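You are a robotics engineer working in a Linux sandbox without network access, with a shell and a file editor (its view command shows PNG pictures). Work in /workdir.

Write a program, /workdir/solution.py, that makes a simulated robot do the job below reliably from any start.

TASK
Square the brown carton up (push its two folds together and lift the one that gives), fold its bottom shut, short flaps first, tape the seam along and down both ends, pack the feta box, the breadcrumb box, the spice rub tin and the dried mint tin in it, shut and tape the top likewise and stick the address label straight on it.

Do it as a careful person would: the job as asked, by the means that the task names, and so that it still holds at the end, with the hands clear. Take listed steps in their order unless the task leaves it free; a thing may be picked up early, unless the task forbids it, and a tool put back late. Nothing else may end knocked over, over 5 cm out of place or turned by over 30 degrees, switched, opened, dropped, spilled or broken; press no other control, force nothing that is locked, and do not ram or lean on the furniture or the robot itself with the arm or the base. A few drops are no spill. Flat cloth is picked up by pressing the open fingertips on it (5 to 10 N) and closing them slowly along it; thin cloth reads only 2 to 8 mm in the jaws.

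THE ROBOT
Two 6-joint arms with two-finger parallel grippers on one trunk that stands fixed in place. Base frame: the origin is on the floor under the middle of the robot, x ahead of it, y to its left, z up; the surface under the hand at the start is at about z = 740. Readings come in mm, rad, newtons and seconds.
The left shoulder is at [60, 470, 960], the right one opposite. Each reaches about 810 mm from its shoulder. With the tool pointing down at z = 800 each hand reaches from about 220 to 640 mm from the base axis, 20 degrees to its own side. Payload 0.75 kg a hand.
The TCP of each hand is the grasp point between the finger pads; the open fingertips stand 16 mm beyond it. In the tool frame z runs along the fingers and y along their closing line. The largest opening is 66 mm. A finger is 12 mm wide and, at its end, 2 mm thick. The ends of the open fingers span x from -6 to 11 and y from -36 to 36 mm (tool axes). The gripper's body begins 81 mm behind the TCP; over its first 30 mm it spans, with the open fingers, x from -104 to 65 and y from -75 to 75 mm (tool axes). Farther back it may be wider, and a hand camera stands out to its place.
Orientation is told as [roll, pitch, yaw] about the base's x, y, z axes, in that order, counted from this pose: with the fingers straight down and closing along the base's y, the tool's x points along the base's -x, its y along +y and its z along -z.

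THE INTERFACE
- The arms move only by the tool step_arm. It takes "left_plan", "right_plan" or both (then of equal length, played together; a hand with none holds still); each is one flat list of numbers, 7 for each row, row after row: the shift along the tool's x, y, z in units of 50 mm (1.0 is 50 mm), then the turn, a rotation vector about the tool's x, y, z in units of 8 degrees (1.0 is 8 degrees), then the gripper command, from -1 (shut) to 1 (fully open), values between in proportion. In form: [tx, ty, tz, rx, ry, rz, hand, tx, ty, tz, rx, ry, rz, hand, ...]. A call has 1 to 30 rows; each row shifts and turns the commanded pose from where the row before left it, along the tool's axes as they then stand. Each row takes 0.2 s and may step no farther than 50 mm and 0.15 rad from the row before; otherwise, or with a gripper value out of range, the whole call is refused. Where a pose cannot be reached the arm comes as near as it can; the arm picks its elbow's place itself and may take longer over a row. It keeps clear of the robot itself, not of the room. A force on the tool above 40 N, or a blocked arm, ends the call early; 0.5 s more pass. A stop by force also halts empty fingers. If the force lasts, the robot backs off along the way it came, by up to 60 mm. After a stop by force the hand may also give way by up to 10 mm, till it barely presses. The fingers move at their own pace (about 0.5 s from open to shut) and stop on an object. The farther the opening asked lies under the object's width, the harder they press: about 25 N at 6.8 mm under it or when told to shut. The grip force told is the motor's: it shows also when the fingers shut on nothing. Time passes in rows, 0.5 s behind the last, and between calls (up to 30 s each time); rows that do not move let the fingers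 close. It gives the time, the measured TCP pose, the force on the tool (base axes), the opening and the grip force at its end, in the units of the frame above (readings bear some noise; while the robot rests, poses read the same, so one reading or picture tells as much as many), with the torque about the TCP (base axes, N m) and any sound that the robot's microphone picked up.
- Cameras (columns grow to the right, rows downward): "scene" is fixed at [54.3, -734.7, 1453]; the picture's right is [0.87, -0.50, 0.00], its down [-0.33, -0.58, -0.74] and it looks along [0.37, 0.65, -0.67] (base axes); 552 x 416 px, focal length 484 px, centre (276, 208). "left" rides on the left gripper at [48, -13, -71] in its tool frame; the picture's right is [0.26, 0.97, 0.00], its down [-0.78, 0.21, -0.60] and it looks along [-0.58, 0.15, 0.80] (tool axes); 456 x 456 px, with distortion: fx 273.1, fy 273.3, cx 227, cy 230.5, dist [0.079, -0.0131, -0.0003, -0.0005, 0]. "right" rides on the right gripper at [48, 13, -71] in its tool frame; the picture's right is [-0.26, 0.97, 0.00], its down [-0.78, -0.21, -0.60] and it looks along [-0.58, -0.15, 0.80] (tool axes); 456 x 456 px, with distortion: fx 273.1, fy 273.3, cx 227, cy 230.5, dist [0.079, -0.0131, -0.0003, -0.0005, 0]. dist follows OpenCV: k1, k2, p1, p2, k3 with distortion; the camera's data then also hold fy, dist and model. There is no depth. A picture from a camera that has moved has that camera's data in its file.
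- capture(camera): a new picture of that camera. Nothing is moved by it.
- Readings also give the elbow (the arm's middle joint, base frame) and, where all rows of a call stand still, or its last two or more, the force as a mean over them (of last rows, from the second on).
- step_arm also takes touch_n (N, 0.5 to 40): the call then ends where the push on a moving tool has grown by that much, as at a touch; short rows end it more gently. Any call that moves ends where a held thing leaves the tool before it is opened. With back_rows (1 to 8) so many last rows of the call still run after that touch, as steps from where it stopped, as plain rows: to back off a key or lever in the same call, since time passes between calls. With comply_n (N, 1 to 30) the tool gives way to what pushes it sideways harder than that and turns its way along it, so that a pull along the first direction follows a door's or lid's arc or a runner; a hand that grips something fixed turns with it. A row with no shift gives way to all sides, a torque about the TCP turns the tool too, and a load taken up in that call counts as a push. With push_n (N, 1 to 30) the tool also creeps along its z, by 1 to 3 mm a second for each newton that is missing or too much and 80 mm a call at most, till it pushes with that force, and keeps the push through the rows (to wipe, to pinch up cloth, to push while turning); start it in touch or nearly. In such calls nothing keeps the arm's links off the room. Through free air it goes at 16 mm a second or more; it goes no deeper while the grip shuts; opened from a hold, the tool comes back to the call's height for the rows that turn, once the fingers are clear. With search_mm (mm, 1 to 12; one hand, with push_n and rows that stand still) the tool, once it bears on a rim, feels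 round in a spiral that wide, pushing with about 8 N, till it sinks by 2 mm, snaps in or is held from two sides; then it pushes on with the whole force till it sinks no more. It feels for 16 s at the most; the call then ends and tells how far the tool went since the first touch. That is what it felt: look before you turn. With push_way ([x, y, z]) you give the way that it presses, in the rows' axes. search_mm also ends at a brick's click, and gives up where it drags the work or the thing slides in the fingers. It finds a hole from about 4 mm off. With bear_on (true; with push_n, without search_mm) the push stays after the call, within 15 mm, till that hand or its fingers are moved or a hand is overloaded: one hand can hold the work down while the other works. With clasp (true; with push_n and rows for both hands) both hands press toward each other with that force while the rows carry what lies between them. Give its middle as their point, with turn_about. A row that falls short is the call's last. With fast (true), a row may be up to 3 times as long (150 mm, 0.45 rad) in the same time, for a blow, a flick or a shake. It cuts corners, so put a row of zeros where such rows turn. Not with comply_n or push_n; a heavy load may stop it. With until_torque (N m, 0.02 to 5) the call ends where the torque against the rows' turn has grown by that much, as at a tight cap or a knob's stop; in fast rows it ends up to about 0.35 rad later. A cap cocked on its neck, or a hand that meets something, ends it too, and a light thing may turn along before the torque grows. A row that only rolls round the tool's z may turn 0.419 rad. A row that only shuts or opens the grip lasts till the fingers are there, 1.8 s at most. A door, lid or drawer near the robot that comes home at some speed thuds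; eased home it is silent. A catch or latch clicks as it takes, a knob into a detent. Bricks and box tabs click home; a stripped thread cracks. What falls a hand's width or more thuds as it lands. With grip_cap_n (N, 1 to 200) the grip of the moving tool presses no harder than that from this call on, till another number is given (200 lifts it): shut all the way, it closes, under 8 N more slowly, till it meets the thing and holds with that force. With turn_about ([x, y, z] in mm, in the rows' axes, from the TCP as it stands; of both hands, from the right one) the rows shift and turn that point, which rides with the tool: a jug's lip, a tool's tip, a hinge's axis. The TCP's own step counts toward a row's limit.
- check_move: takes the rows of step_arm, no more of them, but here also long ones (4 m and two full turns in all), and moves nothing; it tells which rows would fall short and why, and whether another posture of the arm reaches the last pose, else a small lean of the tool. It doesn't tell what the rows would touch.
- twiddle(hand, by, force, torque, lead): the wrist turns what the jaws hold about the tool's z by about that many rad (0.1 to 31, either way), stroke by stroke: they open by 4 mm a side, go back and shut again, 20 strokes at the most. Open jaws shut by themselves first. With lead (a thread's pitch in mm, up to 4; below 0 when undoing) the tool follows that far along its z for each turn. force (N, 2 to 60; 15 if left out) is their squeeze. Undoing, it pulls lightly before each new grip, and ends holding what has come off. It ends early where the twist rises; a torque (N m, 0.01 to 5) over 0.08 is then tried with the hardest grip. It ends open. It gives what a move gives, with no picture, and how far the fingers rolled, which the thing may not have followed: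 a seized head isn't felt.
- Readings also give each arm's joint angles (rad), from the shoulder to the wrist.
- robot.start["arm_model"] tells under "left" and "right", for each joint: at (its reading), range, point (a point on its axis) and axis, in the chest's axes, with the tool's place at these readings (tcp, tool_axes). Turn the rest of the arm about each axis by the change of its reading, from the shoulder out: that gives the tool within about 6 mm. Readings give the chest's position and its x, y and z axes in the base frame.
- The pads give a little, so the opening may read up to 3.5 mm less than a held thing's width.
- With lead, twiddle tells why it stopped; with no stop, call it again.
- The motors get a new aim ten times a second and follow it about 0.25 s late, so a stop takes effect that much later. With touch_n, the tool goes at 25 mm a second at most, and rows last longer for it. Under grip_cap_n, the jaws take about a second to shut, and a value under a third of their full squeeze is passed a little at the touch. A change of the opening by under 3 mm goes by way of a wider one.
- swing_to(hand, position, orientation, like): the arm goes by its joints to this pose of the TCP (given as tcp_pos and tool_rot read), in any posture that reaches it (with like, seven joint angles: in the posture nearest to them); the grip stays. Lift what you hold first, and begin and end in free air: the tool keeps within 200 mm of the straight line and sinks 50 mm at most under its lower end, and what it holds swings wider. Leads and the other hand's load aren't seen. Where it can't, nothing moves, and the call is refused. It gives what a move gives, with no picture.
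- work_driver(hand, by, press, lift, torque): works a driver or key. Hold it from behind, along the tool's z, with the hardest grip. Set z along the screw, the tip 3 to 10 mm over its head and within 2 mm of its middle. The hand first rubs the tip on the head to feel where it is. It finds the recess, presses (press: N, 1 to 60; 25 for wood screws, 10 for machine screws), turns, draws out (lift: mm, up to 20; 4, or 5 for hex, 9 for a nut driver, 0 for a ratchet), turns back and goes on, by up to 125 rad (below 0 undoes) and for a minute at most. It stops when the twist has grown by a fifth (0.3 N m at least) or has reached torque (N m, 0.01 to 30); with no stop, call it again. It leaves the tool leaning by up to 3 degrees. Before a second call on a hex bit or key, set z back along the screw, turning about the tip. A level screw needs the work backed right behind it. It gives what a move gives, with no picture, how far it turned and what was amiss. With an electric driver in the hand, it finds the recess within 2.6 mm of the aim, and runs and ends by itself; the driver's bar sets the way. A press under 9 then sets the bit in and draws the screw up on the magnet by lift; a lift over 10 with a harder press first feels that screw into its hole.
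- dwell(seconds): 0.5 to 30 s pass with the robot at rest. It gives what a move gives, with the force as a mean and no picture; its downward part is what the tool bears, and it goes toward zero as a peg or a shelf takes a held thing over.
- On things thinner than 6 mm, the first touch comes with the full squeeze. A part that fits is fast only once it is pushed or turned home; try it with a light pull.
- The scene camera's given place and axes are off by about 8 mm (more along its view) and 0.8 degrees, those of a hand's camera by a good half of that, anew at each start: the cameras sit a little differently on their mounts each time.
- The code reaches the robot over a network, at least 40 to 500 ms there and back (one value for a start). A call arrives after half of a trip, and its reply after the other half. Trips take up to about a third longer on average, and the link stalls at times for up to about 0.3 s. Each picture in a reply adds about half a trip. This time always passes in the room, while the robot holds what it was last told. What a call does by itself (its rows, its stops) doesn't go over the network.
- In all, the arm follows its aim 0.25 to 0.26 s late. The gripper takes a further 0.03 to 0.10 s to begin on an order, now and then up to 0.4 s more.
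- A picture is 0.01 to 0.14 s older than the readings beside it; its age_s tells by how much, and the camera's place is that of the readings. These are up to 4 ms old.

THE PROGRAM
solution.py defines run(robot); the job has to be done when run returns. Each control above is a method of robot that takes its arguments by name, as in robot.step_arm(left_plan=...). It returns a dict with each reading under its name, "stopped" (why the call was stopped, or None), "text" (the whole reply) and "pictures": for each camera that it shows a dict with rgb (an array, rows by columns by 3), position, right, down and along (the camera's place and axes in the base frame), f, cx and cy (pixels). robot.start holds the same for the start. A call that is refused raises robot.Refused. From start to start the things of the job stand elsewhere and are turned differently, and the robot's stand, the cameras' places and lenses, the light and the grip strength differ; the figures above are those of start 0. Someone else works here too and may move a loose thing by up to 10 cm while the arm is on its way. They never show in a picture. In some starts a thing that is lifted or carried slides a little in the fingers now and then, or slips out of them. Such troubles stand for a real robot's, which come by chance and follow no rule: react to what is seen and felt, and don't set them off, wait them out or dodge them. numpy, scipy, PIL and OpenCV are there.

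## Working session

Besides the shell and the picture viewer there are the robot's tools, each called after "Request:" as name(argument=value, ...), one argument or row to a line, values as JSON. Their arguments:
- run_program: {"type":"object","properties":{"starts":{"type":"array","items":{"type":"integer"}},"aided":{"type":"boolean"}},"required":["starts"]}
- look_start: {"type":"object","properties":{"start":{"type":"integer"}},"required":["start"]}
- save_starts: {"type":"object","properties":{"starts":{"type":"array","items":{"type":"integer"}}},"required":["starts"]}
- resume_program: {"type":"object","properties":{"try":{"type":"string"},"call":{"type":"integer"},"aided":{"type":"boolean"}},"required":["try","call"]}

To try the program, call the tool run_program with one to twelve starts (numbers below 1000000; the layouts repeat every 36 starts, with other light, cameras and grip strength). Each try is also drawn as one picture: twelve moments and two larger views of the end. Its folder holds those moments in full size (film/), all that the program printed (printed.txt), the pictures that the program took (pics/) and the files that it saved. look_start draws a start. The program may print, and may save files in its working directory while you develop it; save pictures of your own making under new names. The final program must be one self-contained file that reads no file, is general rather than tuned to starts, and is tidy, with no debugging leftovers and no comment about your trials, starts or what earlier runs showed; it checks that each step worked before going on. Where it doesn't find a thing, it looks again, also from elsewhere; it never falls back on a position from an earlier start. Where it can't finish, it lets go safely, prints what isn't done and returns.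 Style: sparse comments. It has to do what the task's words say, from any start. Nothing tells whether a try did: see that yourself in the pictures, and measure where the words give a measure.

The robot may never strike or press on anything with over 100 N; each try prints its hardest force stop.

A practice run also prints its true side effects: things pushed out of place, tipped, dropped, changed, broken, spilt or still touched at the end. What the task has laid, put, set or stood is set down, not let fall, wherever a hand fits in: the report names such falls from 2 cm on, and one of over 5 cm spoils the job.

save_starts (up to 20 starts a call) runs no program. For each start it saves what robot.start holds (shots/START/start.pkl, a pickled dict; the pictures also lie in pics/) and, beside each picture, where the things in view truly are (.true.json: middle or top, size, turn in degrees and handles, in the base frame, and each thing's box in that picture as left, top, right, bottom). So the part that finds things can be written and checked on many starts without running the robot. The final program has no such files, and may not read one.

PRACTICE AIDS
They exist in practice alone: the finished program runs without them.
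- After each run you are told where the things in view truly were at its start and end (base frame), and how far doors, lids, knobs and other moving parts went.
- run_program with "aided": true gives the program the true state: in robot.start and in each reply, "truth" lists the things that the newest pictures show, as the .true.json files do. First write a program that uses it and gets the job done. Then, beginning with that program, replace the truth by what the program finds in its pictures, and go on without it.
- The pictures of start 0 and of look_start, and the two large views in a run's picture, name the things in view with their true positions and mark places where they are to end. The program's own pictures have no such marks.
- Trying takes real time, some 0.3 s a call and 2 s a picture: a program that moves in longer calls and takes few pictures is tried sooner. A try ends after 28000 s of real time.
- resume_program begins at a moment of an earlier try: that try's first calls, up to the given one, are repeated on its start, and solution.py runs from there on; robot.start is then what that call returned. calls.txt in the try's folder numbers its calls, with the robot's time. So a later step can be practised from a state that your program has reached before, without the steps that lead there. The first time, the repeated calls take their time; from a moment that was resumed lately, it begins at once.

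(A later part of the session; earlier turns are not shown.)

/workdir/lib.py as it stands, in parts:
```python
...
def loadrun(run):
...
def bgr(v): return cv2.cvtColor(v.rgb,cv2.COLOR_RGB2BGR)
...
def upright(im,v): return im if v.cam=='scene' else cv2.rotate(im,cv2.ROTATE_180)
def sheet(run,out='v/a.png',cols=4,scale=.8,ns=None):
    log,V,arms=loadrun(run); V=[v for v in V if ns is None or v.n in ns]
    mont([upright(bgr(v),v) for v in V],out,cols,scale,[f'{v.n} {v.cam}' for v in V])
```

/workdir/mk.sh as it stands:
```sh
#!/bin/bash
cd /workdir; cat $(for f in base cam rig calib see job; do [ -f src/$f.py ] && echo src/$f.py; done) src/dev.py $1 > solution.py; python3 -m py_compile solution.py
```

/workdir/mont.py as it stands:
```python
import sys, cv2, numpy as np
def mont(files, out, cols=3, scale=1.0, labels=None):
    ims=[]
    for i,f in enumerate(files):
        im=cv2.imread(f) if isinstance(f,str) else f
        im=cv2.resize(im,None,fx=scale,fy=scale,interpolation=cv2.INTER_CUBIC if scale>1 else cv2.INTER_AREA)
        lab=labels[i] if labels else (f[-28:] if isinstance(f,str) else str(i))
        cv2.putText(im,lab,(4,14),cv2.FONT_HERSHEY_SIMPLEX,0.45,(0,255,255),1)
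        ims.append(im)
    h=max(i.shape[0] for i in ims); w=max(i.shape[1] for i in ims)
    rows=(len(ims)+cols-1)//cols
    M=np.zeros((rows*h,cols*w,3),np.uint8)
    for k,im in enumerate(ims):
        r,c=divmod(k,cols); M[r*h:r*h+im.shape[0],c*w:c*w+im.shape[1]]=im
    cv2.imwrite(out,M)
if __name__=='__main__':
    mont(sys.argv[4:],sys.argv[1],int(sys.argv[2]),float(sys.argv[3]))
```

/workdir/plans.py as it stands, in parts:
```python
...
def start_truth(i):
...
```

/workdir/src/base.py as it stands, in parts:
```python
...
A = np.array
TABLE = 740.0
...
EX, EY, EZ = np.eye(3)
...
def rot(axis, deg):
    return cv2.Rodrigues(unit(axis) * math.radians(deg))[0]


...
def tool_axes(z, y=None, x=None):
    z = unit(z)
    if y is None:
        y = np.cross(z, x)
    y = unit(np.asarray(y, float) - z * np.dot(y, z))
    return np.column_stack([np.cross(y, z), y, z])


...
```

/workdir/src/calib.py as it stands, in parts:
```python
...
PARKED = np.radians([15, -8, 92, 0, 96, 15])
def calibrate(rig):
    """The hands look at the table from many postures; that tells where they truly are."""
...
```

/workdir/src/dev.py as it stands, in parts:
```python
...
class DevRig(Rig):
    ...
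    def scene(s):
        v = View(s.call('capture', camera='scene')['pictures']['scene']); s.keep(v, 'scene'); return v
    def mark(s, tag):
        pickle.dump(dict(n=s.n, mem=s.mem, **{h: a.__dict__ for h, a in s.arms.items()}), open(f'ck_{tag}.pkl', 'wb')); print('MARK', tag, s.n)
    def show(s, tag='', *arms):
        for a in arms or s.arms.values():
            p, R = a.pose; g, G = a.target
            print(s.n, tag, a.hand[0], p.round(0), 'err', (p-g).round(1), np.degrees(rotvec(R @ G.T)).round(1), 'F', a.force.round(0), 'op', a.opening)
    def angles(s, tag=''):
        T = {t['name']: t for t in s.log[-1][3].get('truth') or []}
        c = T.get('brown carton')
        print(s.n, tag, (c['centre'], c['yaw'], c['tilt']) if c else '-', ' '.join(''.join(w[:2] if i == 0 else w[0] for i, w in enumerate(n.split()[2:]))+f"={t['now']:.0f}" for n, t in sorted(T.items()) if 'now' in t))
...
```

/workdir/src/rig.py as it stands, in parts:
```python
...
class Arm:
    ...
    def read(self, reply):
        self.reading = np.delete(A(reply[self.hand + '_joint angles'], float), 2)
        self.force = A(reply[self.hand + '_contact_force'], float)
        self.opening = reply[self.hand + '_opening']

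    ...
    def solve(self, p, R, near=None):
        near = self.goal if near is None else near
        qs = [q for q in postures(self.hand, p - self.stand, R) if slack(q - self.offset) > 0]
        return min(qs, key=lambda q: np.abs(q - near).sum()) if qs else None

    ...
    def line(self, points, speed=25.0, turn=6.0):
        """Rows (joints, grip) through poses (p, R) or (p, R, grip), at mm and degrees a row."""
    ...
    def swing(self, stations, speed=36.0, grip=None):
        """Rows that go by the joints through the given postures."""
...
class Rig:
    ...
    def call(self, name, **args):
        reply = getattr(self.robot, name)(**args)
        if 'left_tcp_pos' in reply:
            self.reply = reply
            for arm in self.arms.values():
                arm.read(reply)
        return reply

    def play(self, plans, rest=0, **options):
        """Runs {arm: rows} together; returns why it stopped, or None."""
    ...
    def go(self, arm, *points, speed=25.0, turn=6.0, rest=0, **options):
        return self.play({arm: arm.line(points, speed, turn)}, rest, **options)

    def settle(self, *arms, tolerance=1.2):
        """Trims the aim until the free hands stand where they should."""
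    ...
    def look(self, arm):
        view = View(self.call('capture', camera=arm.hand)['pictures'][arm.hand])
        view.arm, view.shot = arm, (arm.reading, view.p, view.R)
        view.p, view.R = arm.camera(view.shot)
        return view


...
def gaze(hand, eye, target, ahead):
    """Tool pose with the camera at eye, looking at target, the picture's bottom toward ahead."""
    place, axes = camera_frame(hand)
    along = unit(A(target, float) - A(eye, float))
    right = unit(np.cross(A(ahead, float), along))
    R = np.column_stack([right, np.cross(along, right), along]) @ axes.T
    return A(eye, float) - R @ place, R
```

```bash
cd /workdir && cat src/calib.py
```

```text
ERROR_SPREAD = np.r_[np.radians([1.2, 0.4, 0.5, 2.5, 1.5, 3.0]), [4.0] * 3, np.radians([0.45] * 3), [1.0, 1.0, 2.0]]


def finger_mask(view):
    """255 where the open fingers leave the picture free."""
    dark = (cv2.blur(view.rgb, (3, 3)).max(2) < 75).astype(np.uint8)
    dark[:150] = 0
    dark = cv2.morphologyEx(dark, cv2.MORPH_OPEN, np.ones((9, 9)))
    _, parts = cv2.connectedComponents(dark)
    border = np.unique(np.r_[parts[:, 0], parts[:, -1], parts[-1]])
    return np.where(np.isin(parts, border[border > 0]), 0, 255).astype(np.uint8)


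TOPS = {'blue': 784.0, 'yellow': 788.0, 'red': 786.0, 'green': 790.0, 'white': 815.0}


def colours(view):
    hue, sat, val = cv2.split(cv2.cvtColor(cv2.blur(view.rgb, (2, 2)), cv2.COLOR_RGB2HSV).astype(int))
    lit = val > 50
    return {'white': (sat < 45) & (val > 170),
            'blue': lit & (hue > 98) & (hue < 125) & (sat > 80),
            'yellow': lit & (hue >= 20) & (hue < 32) & (sat > 150),
            'red': lit & ((hue < 6) | (hue > 172)) & (sat > 110),
            'green': lit & (hue > 45) & (hue < 85) & (sat > 70)}


def level_features(view):
    """SIFT features of the picture as laid onto the level of the goods."""
    scale, level, corner = 0.9, 775.0, A([220.0, -700.0])
    grid = np.stack(np.meshgrid(np.arange(620), np.arange(1330)), -1) * scale + corner
    P = np.dstack([grid, np.full(grid.shape[:2], level)])
    uv = view.project(P).astype(np.float32)
    flat = cv2.remap(cv2.cvtColor(view.rgb, cv2.COLOR_RGB2GRAY), uv, None, cv2.INTER_CUBIC)
    free = cv2.remap(finger_mask(view), uv, None, cv2.INTER_NEAREST)
    free[((P - view.p) @ view.R[:, 2] < 50) | (np.linalg.norm(P - view.p, axis=2) > 620)] = 0
    keys, codes = cv2.SIFT_create(1500, contrastThreshold=0.015).detectAndCompute(flat, cv2.erode(free, np.ones((17, 17))))
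    if len(keys) < 10:
        return None
    xy = A([k.pt for k in keys]) * scale + corner
    rays = (np.column_stack([xy, np.full(len(xy), level)]) - view.p) @ view.R
    at = np.clip(view.project(np.column_stack([xy, np.full(len(xy), level)])).astype(int), 0, view.w - 1)
    height = np.full(len(xy), np.nan)
    for name, mask in colours(view).items():
        if name in TOPS:
            height[cv2.blur(mask.astype(np.float32), (15, 15))[at[:, 1], at[:, 0]] > 0.35] = TOPS[name]
    return dict(xy=xy, height=height, seen=rays[:, :2] / rays[:, 2:], codes=codes, angle=A([k.angle for k in keys]))


def feature_tracks(features):
    parent = {}

    def root(a):
        while parent.setdefault(a, a) != a:
            a = parent[a]
        return a

    matcher = cv2.BFMatcher()
    for i, a in enumerate(features):
        for j, b in enumerate(features[:i]):
            if a is None or b is None:
                continue
            pairs = A([(m.queryIdx, m.trainIdx) for m, n in matcher.knnMatch(a['codes'], b['codes'], 2)
                       if m.distance < 0.75 * n.distance], int).reshape(-1, 2)
            near = np.linalg.norm(a['xy'][pairs[:, 0]] - b['xy'][pairs[:, 1]], axis=1) < 120
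            upright = np.abs((a['angle'][pairs[:, 0]] - b['angle'][pairs[:, 1]] + 180) % 360 - 180) < 25
            pairs = pairs[near & upright]
            if len(pairs) < 12:
                continue
            _, good = cv2.findEssentialMat(a['seen'][pairs[:, 0]], b['seen'][pairs[:, 1]], np.eye(3), cv2.RANSAC, 0.99, 0.004)
            if good is not None and good.sum() >= 10:
                for m, n in pairs[good.ravel() > 0]:
                    parent[root((i, m))] = root((j, n))
    groups = {}
    for key in list(parent):
        groups.setdefault(root(key), []).append(key)
    return [g for g in groups.values() if len({i for i, _ in g}) == len(g) > 1]


def camera_jacobian(view):
    """How the camera's place and turn change with the arm's 15 errors."""
    _, R, P, axes = chain(view.arm.hand, view.shot[0] + view.arm.offset)
    J = np.zeros((6, 15))
    J[:3, :6], J[3:, :6] = np.cross(axes, view.p - view.arm.stand - P).T, axes.T
    J[:3, 6:9] = J[3:, 9:12] = R
    J[:3, 12:] = np.eye(3)
    return J


def adjust(arms, views, features):
    """Fits joint offsets and camera mounts to the features; returns the errors' covariance."""
    tracks = feature_tracks(features)
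    if len(tracks) < 30:
        return np.diag(np.tile(ERROR_SPREAD, 2) ** 2)
    cam = A([i for g in tracks for i, _ in g])
    point = A([k for k, g in enumerate(tracks) for _ in g])
    seen = A([features[i]['seen'][m] for g in tracks for i, m in g])
    X = A([[*np.mean([features[i]['xy'][m] for i, m in g], 0), 770.0] for g in tracks])
    height = A([np.median([features[i]['height'][m] for i, m in g]) for g in tracks])
    prior = np.tile(ERROR_SPREAD, 2) ** -2.0
    for scale in (30, 20, 10, 6, 4, 3, 2, 1.5, 1, 1, 0.7, 0.7, 0.6, 0.6):
        JV = np.zeros((len(views), 6, 30))
        for k, view in enumerate(views):
            first = 15 * arms.index(view.arm)
            JV[k, :, first:first + 15] = camera_jacobian(view)
        R, w = A([v.R for v in views])[cam], X[point] - A([v.p for v in views])[cam]
        Y = np.einsum('nij,ni->nj', R, w)
        Y[:, 2] = np.maximum(Y[:, 2], 30)
        miss = (Y[:, :2] / Y[:, 2:] - seen) * 273
        JX = np.zeros((len(cam), 2, 3))
        JX[:, 0, 0] = JX[:, 1, 1] = 1 / Y[:, 2]
        JX[:, :, 2] = -Y[:, :2] / Y[:, 2:] ** 2
        weight = 2 / np.sqrt(1 + (miss ** 2).sum(1) / scale ** 2)
        JX = 273 * weight[:, None, None] * JX @ R.transpose(0, 2, 1)
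        JE = np.concatenate([-JX, np.cross(JX, w[:, None])], 2) @ JV[cam]
        miss *= weight[:, None]
        V, W, g = np.tile(np.eye(3) * 1e-4, (len(X), 1, 1)), np.zeros((len(X), 30, 3)), np.zeros((len(X), 3))
        np.add.at(V, point, JX.transpose(0, 2, 1) @ JX)
        np.add.at(W, point, JE.transpose(0, 2, 1) @ JX)
        np.add.at(g, point, np.einsum('nij,ni->nj', JX, miss))
        if scale < 3:
            above = np.nan_to_num(X[:, 2] - height, nan=1e3)
            firm = 1.5 / (1 + (above / (3 * scale)) ** 2) ** 2
            V[:, 2, 2] += firm
            g[:, 2] += firm * above
        Vi = np.linalg.inv(V)
        errors = np.concatenate([np.r_[a.offset, a.mount, a.stand] for a in arms])
        H = np.einsum('nia,nib->ab', JE, JE) - np.einsum('nak,nbk->ab', W @ Vi, W) + np.diag(prior)
        step = -np.linalg.solve(H, np.einsum('nia,ni->a', JE, miss) - np.einsum('nak,nk->a', W @ Vi, g) + prior * errors)
        X -= np.einsum('nij,nj->ni', Vi, g + np.einsum('nak,a->nk', W, step))
        for arm, e in zip(arms, (errors + step).reshape(2, 15)):
            arm.goal = arm.goal + e[:6] - arm.offset
            arm.offset, arm.mount, arm.stand = e[:6], e[6:12], e[12:]
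        for view in views:
            view.p, view.R = view.arm.camera(view.shot)
    return np.linalg.inv(H)


SURVEY = {'left': [[36, 42, 50, 27, 95, 50], [19, 11, 94, 38, 62, 94], [43, 15, 95, 27, 37, 122],
                   [30, -31, 143, 61, 26, 66], [13, 35, 68, 44, 108, -9], [75, 0, 112, -40, 88, -19]],
          'right': [[27, 37, 57, 52, 84, 67], [39, 17, 79, 23, 47, 136], [62, 50, 33, 2, 63, 136],
                    [58, 23, 90, 44, 25, 50], [58, 38, 48, -25, 73, -81], [72, 45, 46, -34, 111, -21]]}
PARKED = np.radians([15, -8, 92, 0, 96, 15])


def calibrate(rig):
    """The hands look at the table from many postures; that tells where they truly are."""
    views = []
    rig.swing_to(rig.right, PARKED)
    rig.swing_to(rig.left, np.radians(SURVEY['left'][0]))
    for arm in (rig.left, rig.right):
        for k, posture in enumerate(SURVEY[arm.hand]):
            plans = {arm: arm.swing([np.radians(posture)], speed=42)}
            if k == 0 and arm is rig.right:
                plans[rig.left] = rig.left.swing([PARKED], speed=42)
                plans[arm] = [(arm.goal, arm.grip)] * 4 + plans[arm]
            rig.play(plans, rest=1)
            views.append(rig.look(arm))
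    spread = adjust([rig.left, rig.right], views, [level_features(v) for v in views])
    rig.spread = spread
    return views
```

View /workdir/start0/pics/000_scene.png

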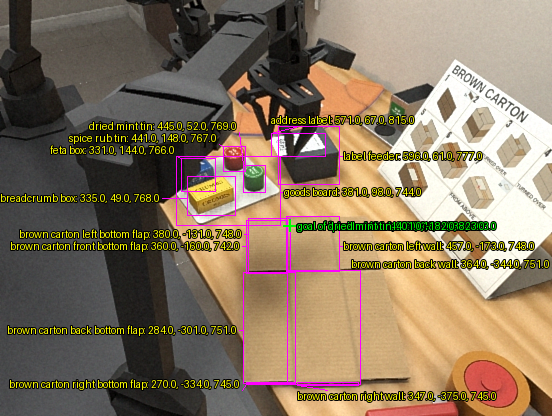

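```bash
cd /workdir && ls runs runs/006_start1 v && python3 -c "
exec(open('lib.py').read())
log,V,arms=loadrun('006')
print([(v.n,v.cam) for v in V])
mont([upright(bgr(v),v) for v in V if v.n in (28,30,32,34,36,38)],'v/a.png',3,1.3,[str(v.n) for v in V if v.n in (28,30,32,34,36,38)])
import json
for t in V[-1].truth.values(): print(t)
"
```

```text
runs:
003_start15
004_start16
004_start9
005_start1
006_start1

runs/006_start1:
calls.txt
ck_60.pkl
ck_cal.pkl
ck_folds.pkl
film
film.png
log.pkl
pics
printed.txt
solution.py

v:
a.png
b.png
cal_004_start16.pkl
cal_004_start9.pkl
[(4, 'left'), (6, 'left'), (8, 'left'), (10, 'left'), (12, 'left'), (14, 'left'), (16, 'right'), (18, 'right'), (20, 'right'), (22, 'right'), (24, 'right'), (26, 'right'), (28, 'right'), (30, 'right'), (32, 'right'), (34, 'right'), (36, 'right'), (38, 'scene'), (43, 'scene'), (44, 'right'), (45, 'left'), (47, 'scene'), (49, 'scene'), (51, 'scene'), (53, 'scene'), (55, 'scene'), (58, 'scene'), (60, 'scene')]
{'name': 'brown carton', 'centre': [402.0, -141.0, 742.0], 'size': [230.0, 101.0, 4.0], 'yaw': -74.0, 'tilt': 0, 'foot_top_z': [740.0, 743.0]}
{'name': 'feta box', 'centre': [328.0, 136.0, 766.0], 'size': [85.0, 52.0, 36.0], 'yaw': 81.0, 'tilt': 0, 'foot_top_z': [748.0, 784.0]}
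{'name': 'brown carton inside', 'top': [359.0, -154.0, 823.0], 'size': [218.0, 148.0], 'yaw': -74.0}
{'name': 'breadcrumb box', 'centre': [422.0, 120.0, 768.0], 'size': [90.0, 50.0, 40.0], 'yaw': 81.0, 'tilt': 0, 'foot_top_z': [748.0, 788.0]}
{'name': 'spice rub tin', 'centre': [346.0, 244.0, 767.0], 'size': [54.0, 54.0, 38.0], 'yaw': -9.0, 'tilt': 0, 'foot_top_z': [748.0, 786.0]}
{'name': 'dried mint tin', 'centre': [440.0, 229.0, 769.0], 'size': [50.0, 50.0, 42.0], 'yaw': -9.0, 'tilt': 0, 'foot_top_z': [748.0, 790.0]}
{'name': 'address label', 'centre': [597.0, 118.0, 815.0], 'size': [76.0, 114.0, 0.0], 'yaw': -73.0, 'tilt': 0, 'foot_top_z': [814.0, 816.0]}
{'name': 'brown carton left wall', 'centre': [392.0, -108.0, 748.0], 'moves': 'turns', 'axis': [-0.96, -0.28, 0.0], 'pivot': [414.0, -185.0, 749.0], 'now': 2.0, 'shut_open': [90.0, 0.0]}
{'name': 'brown carton left top flap', 'centre': [476.0, -83.0, 748.0], 'handles': [[507.0, -74.0, 748.0]], 'moves': 'turns', 'axis': [-0.28, 0.96, -0.03], 'pivot': [437.0, -95.0, 748.0], 'now': 0.0, 'shut_open': [90.0, 0.0]}
{'name': 'brown carton left bottom flap', 'centre': [308.0, -133.0, 748.0], 'handles': [[284.0, -166.0, 749.0]], 'moves': 'turns', 'axis': [0.28, -0.96, 0.03], 'pivot': [347.0, -121.0, 748.0], 'now': 0.0, 'shut_open': [90.0, 0.0]}
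{'name': 'brown carton front top flap', 'centre': [489.0, -116.0, 742.0], 'handles': [[520.0, -106.0, 742.0]], 'moves': 'turns', 'axis': [0.28, -0.96, 0.0], 'pivot': [450.0, -127.0, 742.0], 'now': 0.0, 'shut_open': [90.0, 0.0]}
{'name': 'brown carton front bottom flap', 'centre': [314.0, -167.0, 742.0], 'handles': [[273.0, -141.0, 742.0]], 'moves': 'turns', 'axis': [-0.28, 0.96, 0.0], 'pivot': [353.0, -156.0, 742.0], 'now': 0.0, 'shut_open': [90.0, 0.0]}
{'name': 'goods board', 'centre': [383.0, 175.0, 744.0], 'size': [200.0, 210.0, 8.0], 'yaw': -9.0, 'tilt': 0, 'foot_top_z': [740.0, 748.0]}
{'name': 'red tape gun', 'centre': [414.0, -546.0, 769.0], 'size': [307.0, 125.0, 58.0], 'yaw': 8.0, 'tilt': 0, 'foot_top_z': [740.0, 798.0], 'handles': [[324.0, -577.0, 769.0]]}
{'name': 'brown carton right wall', 'centre': [457.0, -329.0, 745.0], 'moves': 'turns', 'axis': [-0.96, -0.28, 0.0], 'pivot': [434.0, -252.0, 743.0], 'now': 2.0, 'shut_open': [90.0, 0.0]}
{'name': 'brown carton back wall', 'centre': [447.0, -295.0, 751.0], 'moves': 'turns', 'axis': [-0.96, -0.28, 0.0], 'pivot': [480.0, -405.0, 749.0], 'now': 178.0, 'shut_open': [90.0, 0.0]}
```

View /workdir/v/a.png

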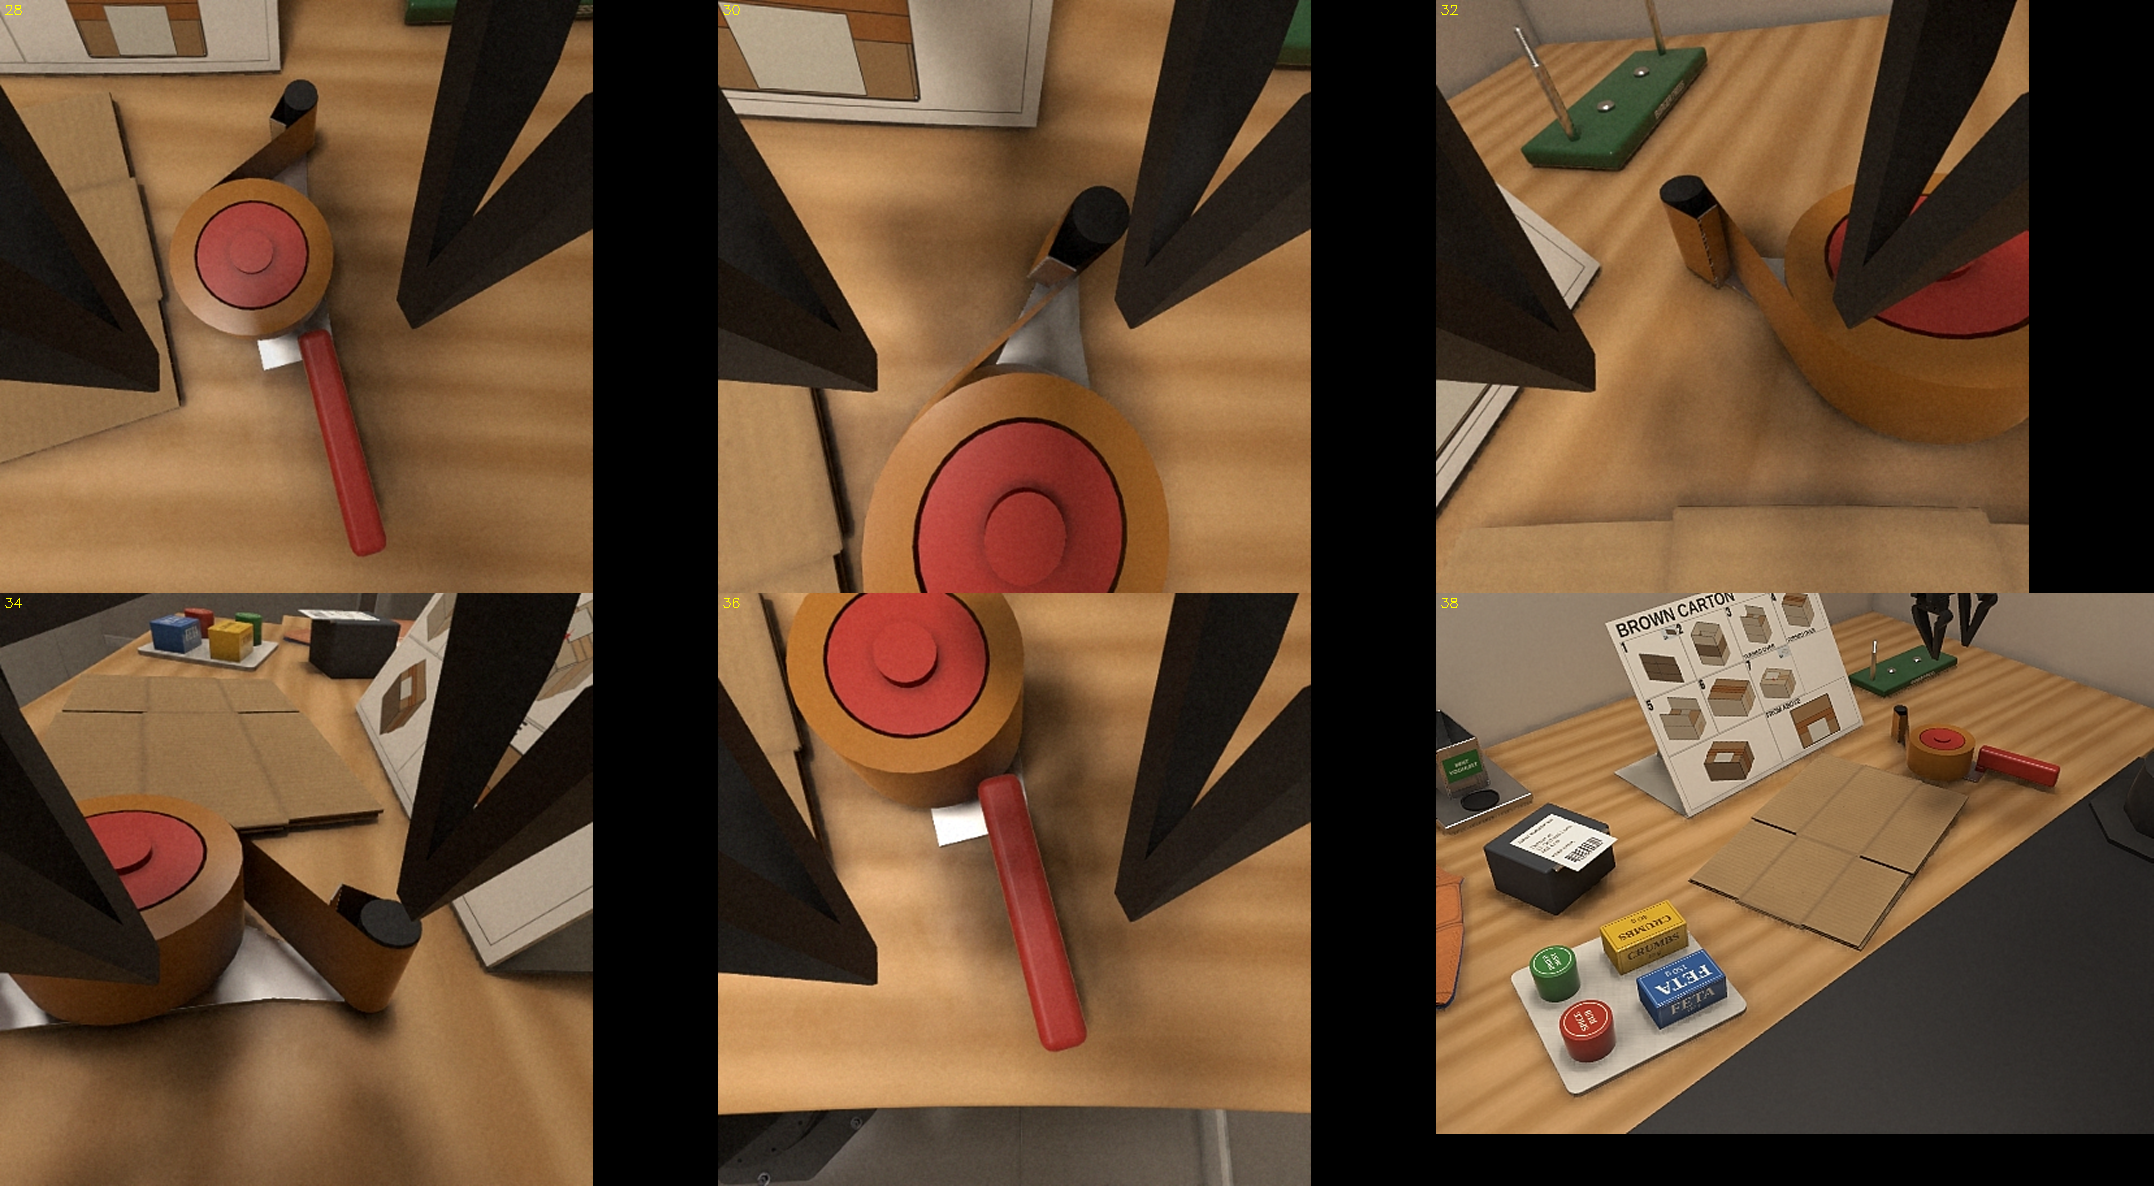

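```bash
cd /workdir && cat > exp5.py <<'EOF'
RESUME='/workdir/runs/006_start1/ck_cal.pkl'
TIP=A([-1.5,0,15.5])
def at(tip,R,off=TIP): return A(tip,float)-R@off,R
def lean(a,d): 
    z=-EZ*math.cos(math.radians(a))+d*math.sin(math.radians(a)); return tool_axes(z,x=np.cross(np.cross(EZ,d),z)*1 if False else -d)
def experiment(rig):
    L,Rr=rig.left,rig.right
    t=rig.mem['T']['brown carton']; u=rot(EZ,t['yaw'])@EX; c=A([*t['centre'][:2],TABLE])
    RL,RR=lean(25,u),lean(5,-u)
    pl=c-115*u+EZ*3; pr=c+275*u+EZ*3
    rig.play({L:L.swing([L.solve(*at(pl-10*u+EZ*90,RL),PARKED)]),Rr:Rr.swing([Rr.solve(*at(pr+8*u+EZ*90,RR),PARKED)])})
    rig.play({L:L.line([at(pl-10*u+EZ*8,RL)],15),Rr:Rr.line([at(pr+8*u+EZ*8,RR)],15)}); rig.settle(L,Rr); rig.show('down')
    rig.play({L:L.line([at(pl-10*u,RL),at(pl-u,RL)],6),Rr:Rr.line([at(pr+8*u,RR),at(pr+u,RR)],6)}); rig.show('at'); rig.scene(); rig.angles(); rig.look(Rr); rig.look(L)
    rig.mark('folds')
    H=c+115*u+EZ*3
    def arc(a,r):
        R=lean(5+min(a,25),-u); a=math.radians(a); return at(H+r*(u*math.cos(a)+EZ*math.sin(a))-EZ*(6 if a>.1 else 0),R)
    rig.go(Rr,arc(0,153),speed=3); rig.show('squeeze'); rig.scene(); rig.angles()
    a0=0
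    for a in (10,25,45,60):
        rig.go(Rr,*[arc(x,153) for x in np.linspace(a0,a,6)[1:]],speed=10); a0=a; rig.show(a); rig.scene(); rig.angles(a)
    rig.look(Rr); rig.mark('60')
    for a in (50,40,30,20):
        rig.go(Rr,*[arc(x,156) for x in np.linspace(a0,a,3)[1:]],speed=10); a0=a; rig.scene(); rig.angles(a)
    p,R=Rr.target; rig.go(Rr,(p+u*15,R),(p+u*15+EZ*150,R)); rig.scene(); rig.angles('free')
    rig.call('dwell',seconds=10); rig.scene(); rig.angles('later')
EOF
./mk.sh exp5.py
```

```text
(no output)
```

Request:
resume_program(
  try="006_start1",
  call=38,
  aided=true,
)

```text
start 1: the program ran to its end; ended at 108 s after 32 calls; force stops 0; side effects: kit carton is still touched; kit carton left is still touched; picture: runs/007_start1/film.png
truly, at the start (base frame, mm): brown carton middle [403.0, -144.0, 742.0], turned -74.0 degrees; feta box middle [328.0, 136.0, 766.0], turned 81.0 degrees; brown carton inside top [360.0, -156.0, 823.0], turned -74.0 degrees; breadcrumb box middle [422.0, 120.0, 768.0], turned 81.0 degrees; spice rub tin middle [346.0, 244.0, 767.0], turned -9.0 degrees; dried mint tin middle [440.0, 229.0, 769.0], turned -9.0 degrees; address label middle [597.0, 118.0, 815.0], turned -73.0 degrees; goods board middle [383.0, 175.0, 744.0], turned -9.0 degrees; brown carton left bottom flap middle [309.0, -134.0, 748.0], turned to 0.0 degrees (shut 90.0, open 0.0); brown carton left wall middle [393.0, -110.0, 748.0], turned to 2.0 degrees (shut 90.0, open 0.0); brown carton front bottom flap middle [315.0, -169.0, 742.0], turned to 0.0 degrees (shut 90.0, open 0.0); brown carton left top flap middle [477.0, -86.0, 748.0], turned to 0.0 degrees (shut 90.0, open 0.0); brown carton front top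 flap middle [491.0, -118.0, 742.0], turned to 0.0 degrees (shut 90.0, open 0.0); brown carton back bottom flap middle [360.0, -323.0, 751.0], turned to 0.0 degrees (shut 90.0, open 0.0); brown carton back wall middle [447.0, -297.0, 751.0], turned to 178.0 degrees (shut 90.0, open 0.0); label feeder middle [622.0, 126.0, 777.0], turned -73.0 degrees
truly, at the end (base frame, mm): brown carton middle [403.0, -147.0, 742.0], turned -75.0 degrees; feta box middle [328.0, 136.0, 766.0], turned 81.0 degrees; brown carton inside top [360.0, -159.0, 824.0], turned -75.0 degrees; breadcrumb box middle [422.0, 120.0, 768.0], turned 81.0 degrees; spice rub tin middle [346.0, 244.0, 767.0], turned -9.0 degrees; dried mint tin middle [440.0, 229.0, 769.0], turned -9.0 degrees; address label middle [597.0, 118.0, 815.0], turned -73.0 degrees; brown carton left wall middle [394.0, -113.0, 749.0], turned to 2.0 degrees (shut 90.0, open 0.0); brown carton left top flap middle [478.0, -89.0, 749.0], turned to 0.0 degrees (shut 90.0, open 0.0); brown carton left bottom flap middle [309.0, -136.0, 749.0], turned to 0.0 degrees (shut 90.0, open 0.0); brown carton front top flap middle [491.0, -122.0, 742.0], turned to 0.0 degrees (shut 90.0, open 0.0); brown carton front bottom flap middle [315.0, -171.0, 742.0], turned to 0.0 degrees (shut 90.0, open 0.0); goods board middle [383.0, 175.0, 744.0], turned -9.0 degrees; red tape gun middle [419.0, -521.0, 769.0], turned 12.0 degrees; brown carton back wall middle [446.0, -301.0, 751.0], turned to 178.0 degrees (shut 90.0, open 0.0); brown carton right top flap middle [539.0, -311.0, 744.0], turned to -0.0 degrees (shut 90.0, open 0.0)
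truly, parts that move: brown carton left bottom flap turns from 90 (shut) to 0 (open) degrees: 0 at the start, 0 to 0 on the way, 0 at the end; brown carton left wall turns from 90 (shut) to 0 (open) degrees: 2 at the start, 2 to 2 on the way, 2 at the end; brown carton front bottom flap turns from 90 (shut) to 0 (open) degrees: 0 at the start, 0 to 0 on the way, 0 at the end; brown carton left top flap turns from 90 (shut) to 0 (open) degrees: 0 at the start, 0 to 0 on the way, 0 at the end; brown carton front top flap turns from 90 (shut) to 0 (open) degrees: 0 at the start, 0 to 0.1 on the way, 0 at the end; brown carton back bottom flap turns from 90 (shut) to 0 (open) degrees: 0 at the start, 0 to 0 on the way, 0 at the end; brown carton back wall turns from 90 (shut) to 0 (open) degrees: 178 at the start, 178 to 178 on the way, 178 at the end; brown carton back top flap turns from 90 (shut) to 0 (open) degrees: 0 at the start, 0 to 0 on the way, 0 at the end
43 down l [367. -15. 764.] err [ 0.9  1.5 -0.4] [0.3 0.1 0.3] F [ 0. -1. -4.] op 65.9
43 down r [ 482. -419.  766.] err [ 0.  -0.  -0.4] [-0.1  0.1  0.1] F [-1.  0. -5.] op 65.9
44 at l [370. -24. 755.] err [ 1.3  1.2 -1.8] [-0.1 -0.1  0.2] F [-6.  9.  2.] op 65.9
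44 at r [ 481. -412.  758.] err [ 0.7 -0.3 -0.1] [-0.2 -0.3  0.1] F [ 9. -1. -3.] op 65.9
45  ([404.0, -145.0, 742.0], -74.0, 0) babf=0 batf=0 baw=178 frbf=0 frtf=0 lebf=0 letf=0 lew=2
MARK folds 47
48 squeeze l [370. -24. 754.] err [ 1.1  1.4 -2.1] [-0.   0.   0.3] F [-6. 10.  4.] op 65.9
48 squeeze r [ 480. -412.  759.] err [ 2.5 -7.2  0.4] [-0.6 -0.5 -0. ] F [11. -5. -5.] op 65.9
49  ([404.0, -144.0, 742.0], -74.0, 0) babf=0 batf=0 baw=178 frtf=0 lebf=0 letf=0 lew=2 ritf=-0 riw=2
50 10 l [369. -25. 755.] err [ 0.3  0.4 -1.6] [-0.   0.   0.1] F [-4.  6.  2.] op 65.9
50 10 r [ 476. -404.  778.] err [-1.5  0.2 -0.2] [-0.1  0.1  0.4] F [-1. -0. -5.] op 65.9
51 10 ([402.0, -145.0, 742.0], -74.0, 0) babf=0 batf=0 baw=178 frtf=0 lebf=0 letf=0 lew=2 ritf=-0 riw=2
52 25 l [370. -25. 755.] err [ 0.7 -0.2 -0.9] [-0.1 -0.   0.1] F [-3.  6.  2.] op 65.9
52 25 r [ 475. -397.  815.] err [-0.  -0.1  1. ] [-0.2 -0.3  0.2] F [-7.  1.  1.] op 65.9
53 25 ([402.0, -145.0, 742.0], -74.0, 0) babf=0 batf=0 baw=178 frtf=0 lebf=0 letf=0 lew=2 ritf=-0 riw=2
54 45 l [369. -25. 754.] err [ 0.4  0.1 -2.1] [-0.   0.   0.1] F [-3.  4.  2.] op 65.9
54 45 r [ 466. -367.  858.] err [-0.6 -0.2  0.4] [-0.2  0.1  0.1] F [ 8. -1. -3.] op 65.9
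55 45 ([403.0, -145.0, 742.0], -74.0, 0) babf=0 batf=0 baw=178 frbf=0 frtf=0 lebf=0 letf=0 lew=2 ritf=-0 riw=2
56 60 l [369. -25. 755.] err [ 0.6 -0.2 -1.8] [-0.1 -0.   0.1] F [-3.  3.  2.] op 65.9
56 60 r [ 458. -338.  884.] err [ 0.2 -1.6  1.7] [-0.4 -0.4 -0. ] F [ 9.  1. -2.] op 65.9
57 60 ([403.0, -146.0, 742.0], -75.0, 0) babf=0 batf=0 baw=178 frbf=0 frtf=0 lebf=0 letf=0 lew=2 ritf=-0 riw=2
MARK 60 58
60 50 ([403.0, -146.0, 742.0], -75.0, 0) babf=0 batf=0 baw=178 frbf=0 frtf=0 lebf=0 letf=0 lew=2
62 40 ([403.0, -146.0, 742.0], -75.0, 0) babf=0 batf=0 baw=178 frbf=0 frtf=0 lebf=0 letf=0 lew=2
64 30 ([403.0, -146.0, 742.0], -75.0, 0) babf=0 batf=0 baw=178 frbf=0 frtf=0 lebf=0 letf=0 lew=2
66 20 ([403.0, -146.0, 742.0], -75.0, 0) babf=0 batf=0 baw=178 frbf=0 frtf=0 lebf=0 letf=0 lew=2
68 free ([403.0, -146.0, 742.0], -75.0, 0) batf=0 baw=178 frbf=0 frtf=0 lebf=0 letf=0 lew=2
70 later ([403.0, -147.0, 742.0], -75.0, 0) batf=0 baw=178 frbf=0 frtf=0 lebf=0 letf=0 lew=2
```

```bash
cd /workdir && python3 -c "
exec(open('lib.py').read())
sheet('007',ns=(45,46,47,49,51,53),cols=3,scale=1.2)"
```

```text
(no output)
```

View /workdir/v/a.png

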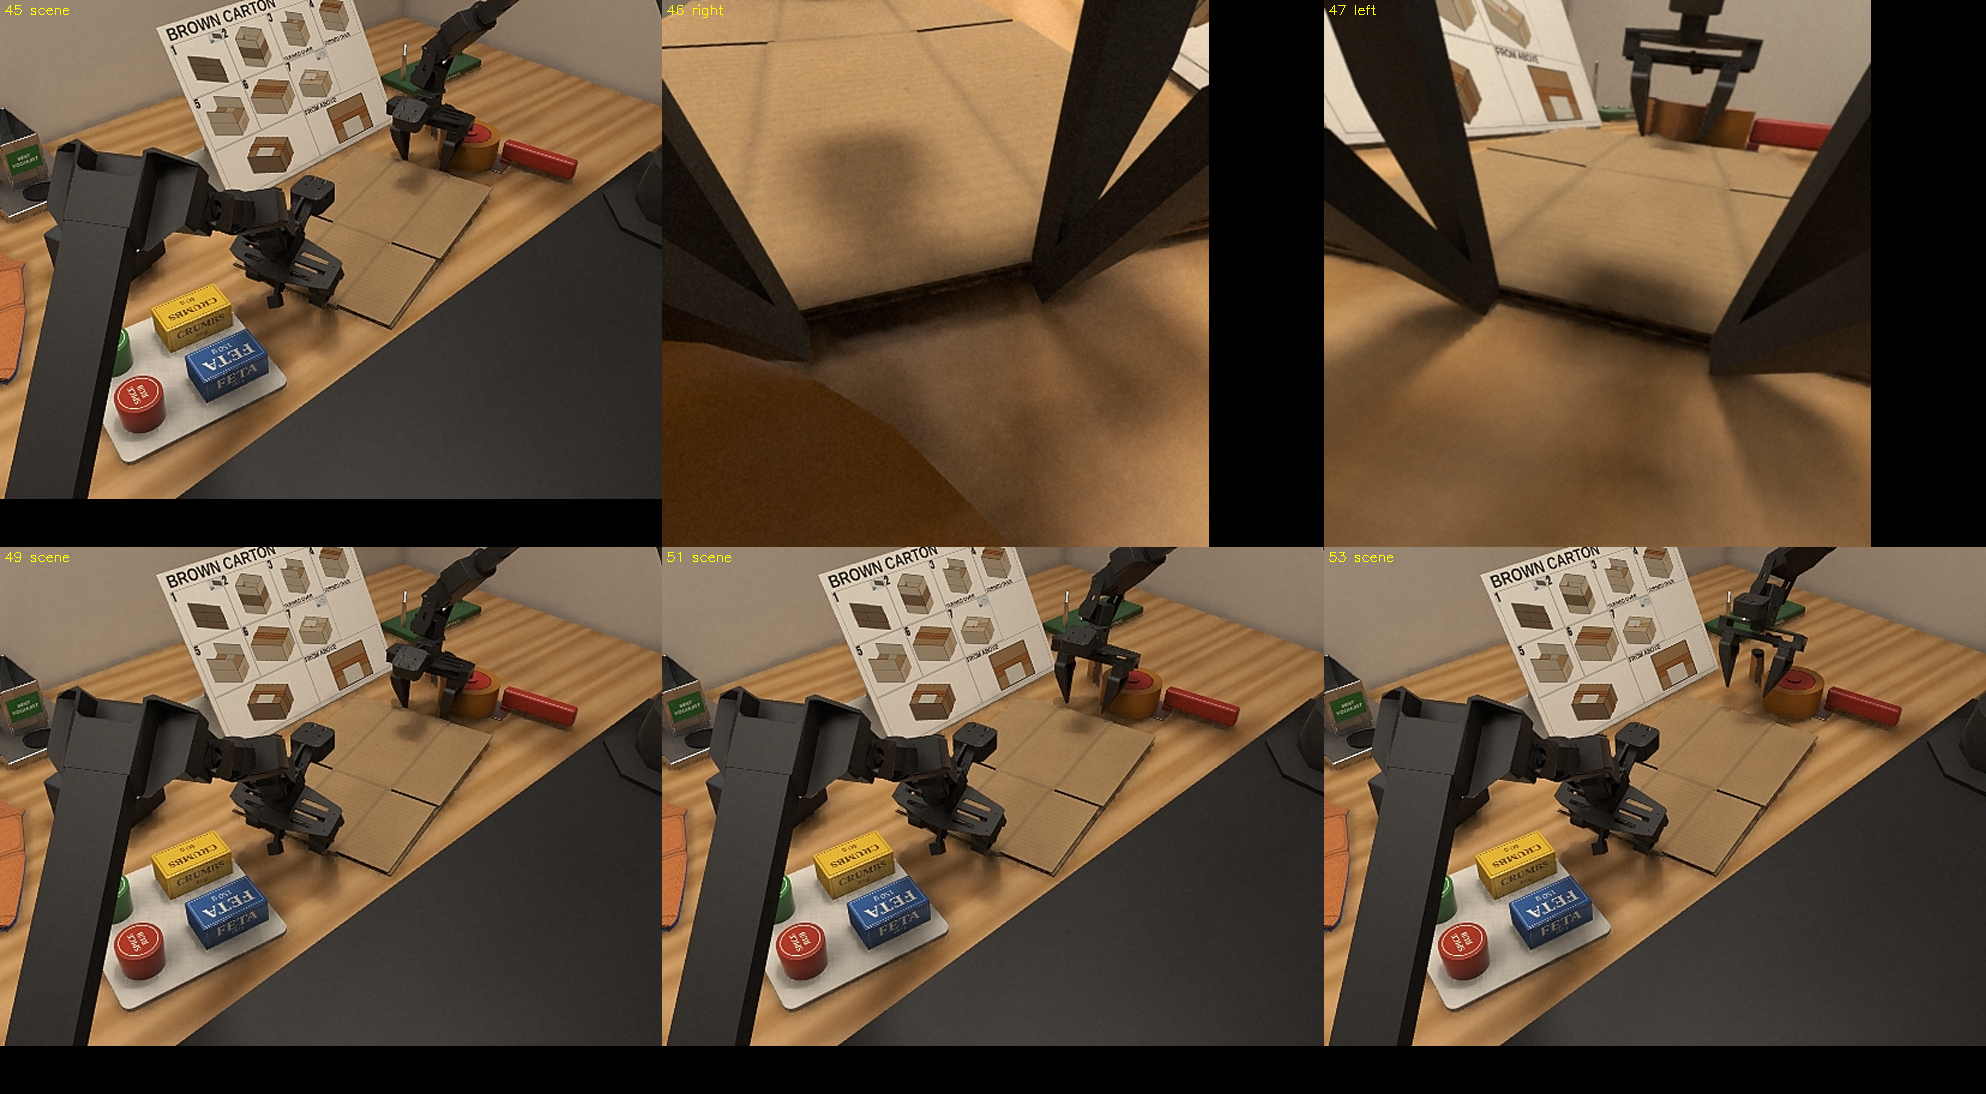

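```bash
cd /workdir && sed -n 1,25p plans.py && python3 -c "
exec(open('lib.py').read())
from plans import start_truth
for i in range(36):
    T=start_truth(i); t=T['brown carton']; u=rot(EZ,t['yaw'])@EX; c=A(t['centre'])
    lf=c-115*u; rf=c+275*u
    g=T.get('red tape gun')
    gl=min(np.linalg.norm((A(T[n]['centre'])-lf)[:2]) for n in ('feta box','breadcrumb box','spice rub tin','dried mint tin') if n in T)
    print(i,'yaw',t['yaw']+90,'L',lf[:2].round(),'R',rf[:2].round(),'goods',round(gl),'gun',g and (g['centre'][:2],g['yaw'],round(np.linalg.norm((A(g['centre'])-rf)[:2]))))
" 2>&1 | tail -37
```

```text
exec(open('lib.py').read())
import json
def start_truth(i):
    T={}
    for c in ['scene','left','right']:
        for t in json.load(open(f'/workdir/shots/{i}/pics/000_{c}.true.json'))['things']: T[t['name']]=t
    if 'brown carton' not in T:
        t=T.get('brown carton inside'); R=rot(EZ,t['yaw']); T['brown carton']=dict(centre=list((A(t['top'])+R@[0,44.5,-81]).round()),yaw=t['yaw'])
    if 'goods board' not in T:
        t=T['spice rub tin']; T['goods board']=dict(centre=list(A(t['centre'])+rot(EZ,t['yaw'])@[-48,-62,-23]),yaw=t['yaw'],size=[200,210,8],name='b')
    return T
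if __name__=='__main__':
  ims=[]; out={}
  for i in range(36):
    s=pickle.load(open(f'shots/{i}/start.pkl','rb')); v=View(s['pictures']['scene']); T=start_truth(i); k=4.
    ys=np.arange(450,-800,-k); xs=np.arange(800,180,-k); Y,X=np.meshgrid(ys,xs)
    im=cv2.remap(bgr(v),v.project(np.dstack([X,Y,np.full(X.shape,745.)])).astype(np.float32),None,1)
    px=lambda P:np.column_stack([(450-A(P)[:,1])/k,(800-A(P)[:,0])/k]).astype(np.int32)
    for n in ('goods board','address label'): cv2.polylines(im,[px(outline(T[n]))],True,(0,255,0))
    cv2.polylines(im,[px(flat_outline(T))],True,(0,255,0)); ims.append(im)
    t=T['brown carton']; R=rot(EZ,t['yaw']); c=A(t['centre']); loc=lambda P:(A(P)-c)@R
    g=np.vstack([outline(T[n]) for n in ('feta box','breadcrumb box','spice rub tin','dried mint tin')]); l=loc(g); b=outline(T['goods board'])
    f=[t for n,t in T.items() if 'bottom flap' in n]
    print(i,'left',(c+R@[-115,0,0])[:2].round(),'right',(c+R@[275,0,0])[:2].round(),'yaw',t['yaw']+90,'board y',b[:,1].min().round(),'goods y',g[:,1].min().round(),'gap',(-115-l[:,0].max()).round(),'label',T['address label']['centre'][:2],'bottom side',np.sign(loc(f[0]['centre'])[1]) if f else None, T.get('red tape gun',{}).get('centre',''),T.get('carton leaflet',{}).get('centre',''),T.get('carton leaflet',{}).get('size',''))
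  mont(ims,'v/a.png',6,1)
0 yaw -28.0 L [ 494. -102.] R [ 311. -447.] goods 162 gun None
1 yaw 16.0 L [371. -33.] R [ 479. -408.] goods 162 gun None
2 yaw -2.0 L [ 455. -108.] R [ 441. -498.] goods 128 gun None
3 yaw -35.0 L [517. -73.] R [ 293. -392.] goods 216 gun None
4 yaw 5.0 L [423.  31.] R [ 457. -358.] goods 117 gun None
5 yaw -11.0 L [487.  -7.] R [ 413. -390.] goods 176 gun None
6 yaw 29.0 L [350. -96.] R [ 539. -438.] goods 239 gun None
7 yaw 0.0 L [422.  55.] R [ 422. -335.] goods 200 gun None
8 yaw -14.0 L [ 526. -103.] R [ 431. -482.] goods 229 gun None
9 yaw 14.0 L [382. -98.] R [ 477. -477.] goods 112 gun None
10 yaw 19.0 L [383. -12.] R [ 510. -381.] goods 125 gun None
11 yaw 86.0 L [ 269. -205.] R [ 658. -232.] goods 227 gun None
12 yaw -29.0 L [527. -27.] R [ 338. -369.] goods 272 gun None
13 yaw 16.0 L [445. -43.] R [ 553. -418.] goods 177 gun None
14 yaw -12.0 L [416. -18.] R [ 335. -399.] goods 128 gun None
15 yaw -1.0 L [ 464. -111.] R [ 457. -501.] goods 123 gun ([437.0, -586.0], 2.0, 87)
16 yaw -6.0 L [435. -55.] R [ 394. -442.] goods 90 gun None
17 yaw -21.0 L [531. -44.] R [ 391. -408.] goods 198 gun None
18 yaw -2.0 L [ 409. -181.] R [ 395. -571.] goods 249 gun None
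19 yaw -4.0 L [ 430. -119.] R [ 403. -508.] goods 221 gun None
20 yaw -3.0 L [468.  12.] R [ 448. -378.] goods 201 gun None
21 yaw 18.0 L [412. -26.] R [ 533. -397.] goods 156 gun None
22 yaw 11.0 L [423. -68.] R [ 497. -451.] goods 235 gun None
23 yaw 13.0 L [441. -87.] R [ 529. -467.] goods 230 gun None
24 yaw 20.0 L [369. -26.] R [ 502. -392.] goods 135 gun None
25 yaw 0.0 L [460. -48.] R [ 460. -438.] goods 178 gun None
26 yaw 1.0 L [ 406. -195.] R [ 413. -585.] goods 268 gun None
27 yaw -16.0 L [476.  13.] R [ 368. -362.] goods 173 gun None
28 yaw 14.0 L [431. -19.] R [ 526. -398.] goods 106 gun None
29 yaw 12.0 L [ 437. -146.] R [ 518. -527.] goods 110 gun None
30 yaw -16.0 L [486. -38.] R [ 378. -413.] goods 118 gun None
31 yaw 27.0 L [349. -78.] R [ 526. -425.] goods 247 gun None
32 yaw 4.0 L [455.  33.] R [ 482. -356.] goods 209 gun None
33 yaw 26.0 L [373.  24.] R [ 544. -326.] goods 153 gun None
34 yaw -13.0 L [435. -25.] R [ 347. -405.] goods 95 gun None
35 yaw -1.0 L [420. -76.] R [ 413. -466.] goods 114 gun None
```

```bash
cd /workdir && cat >> src/dev.py <<'EOF'
TIP=A([-1.5,0,15.5])
def at(tip,R,off=TIP): return A(tip,float)-R@off,R
def lean(a,d,roll=0):
    z=-EZ*math.cos(math.radians(a))+d*math.sin(math.radians(a)); return tool_axes(z,y=np.cross(EZ,d))@rot(EZ,roll)
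EOF
cat > exp5.py <<'EOF'
def experiment(rig):
    calibrate(rig); L,Rr=rig.left,rig.right
    rig.play({Rr:Rr.swing([Rr.solve(*gaze('right',[380,-480,1080],[450,-500,760],EX),PARKED)])},rest=1); rig.look(Rr); rig.scene()
    rig.mem['T']=dict(rig.truth); rig.mark('cal'); print(rig.truth['red tape gun'])
    t=rig.truth['brown carton']; u=rot(EZ,t['yaw'])@EX; c=A([*t['centre'][:2],TABLE])
    RL=lean(25,u); pl=c-115*u+EZ*2; pr=c+275*u+EZ*2
    RR=lean(10,-u)
    rig.play({L:L.swing([L.solve(*at(pl-10*u+EZ*90,RL),PARKED)]),Rr:Rr.swing([Rr.solve(*at(pr+8*u+EZ*90,RR),PARKED)])})
    rig.play({L:L.line([at(pl-10*u+EZ*8,RL)],15),Rr:Rr.line([at(pr+8*u+EZ*8,RR)],15)}); rig.settle(L,Rr); rig.show('down')
    rig.play({L:L.line([at(pl-10*u,RL),at(pl-u,RL)],6),Rr:Rr.line([at(pr+8*u,RR),at(pr+u,RR)],6)}); rig.show('at')
    rig.mark('folds')
    rig.play({L:L.line([at(pl+5*u,RL)],3),Rr:Rr.line([at(pr-12*u,RR)],3)}); rig.show('squeeze'); rig.look(Rr)
    for h in (4,8,12,18,26):
        rig.go(Rr,at(pr-12*u+EZ*h,RR),speed=3); rig.show(h,Rr); rig.look(Rr); T=rig.truth; print(T['brown carton']['tilt'],T['brown carton right wall']['centre'],T['brown carton right wall']['now'])
EOF
./mk.sh exp5.py
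```

```text
(no output)
```

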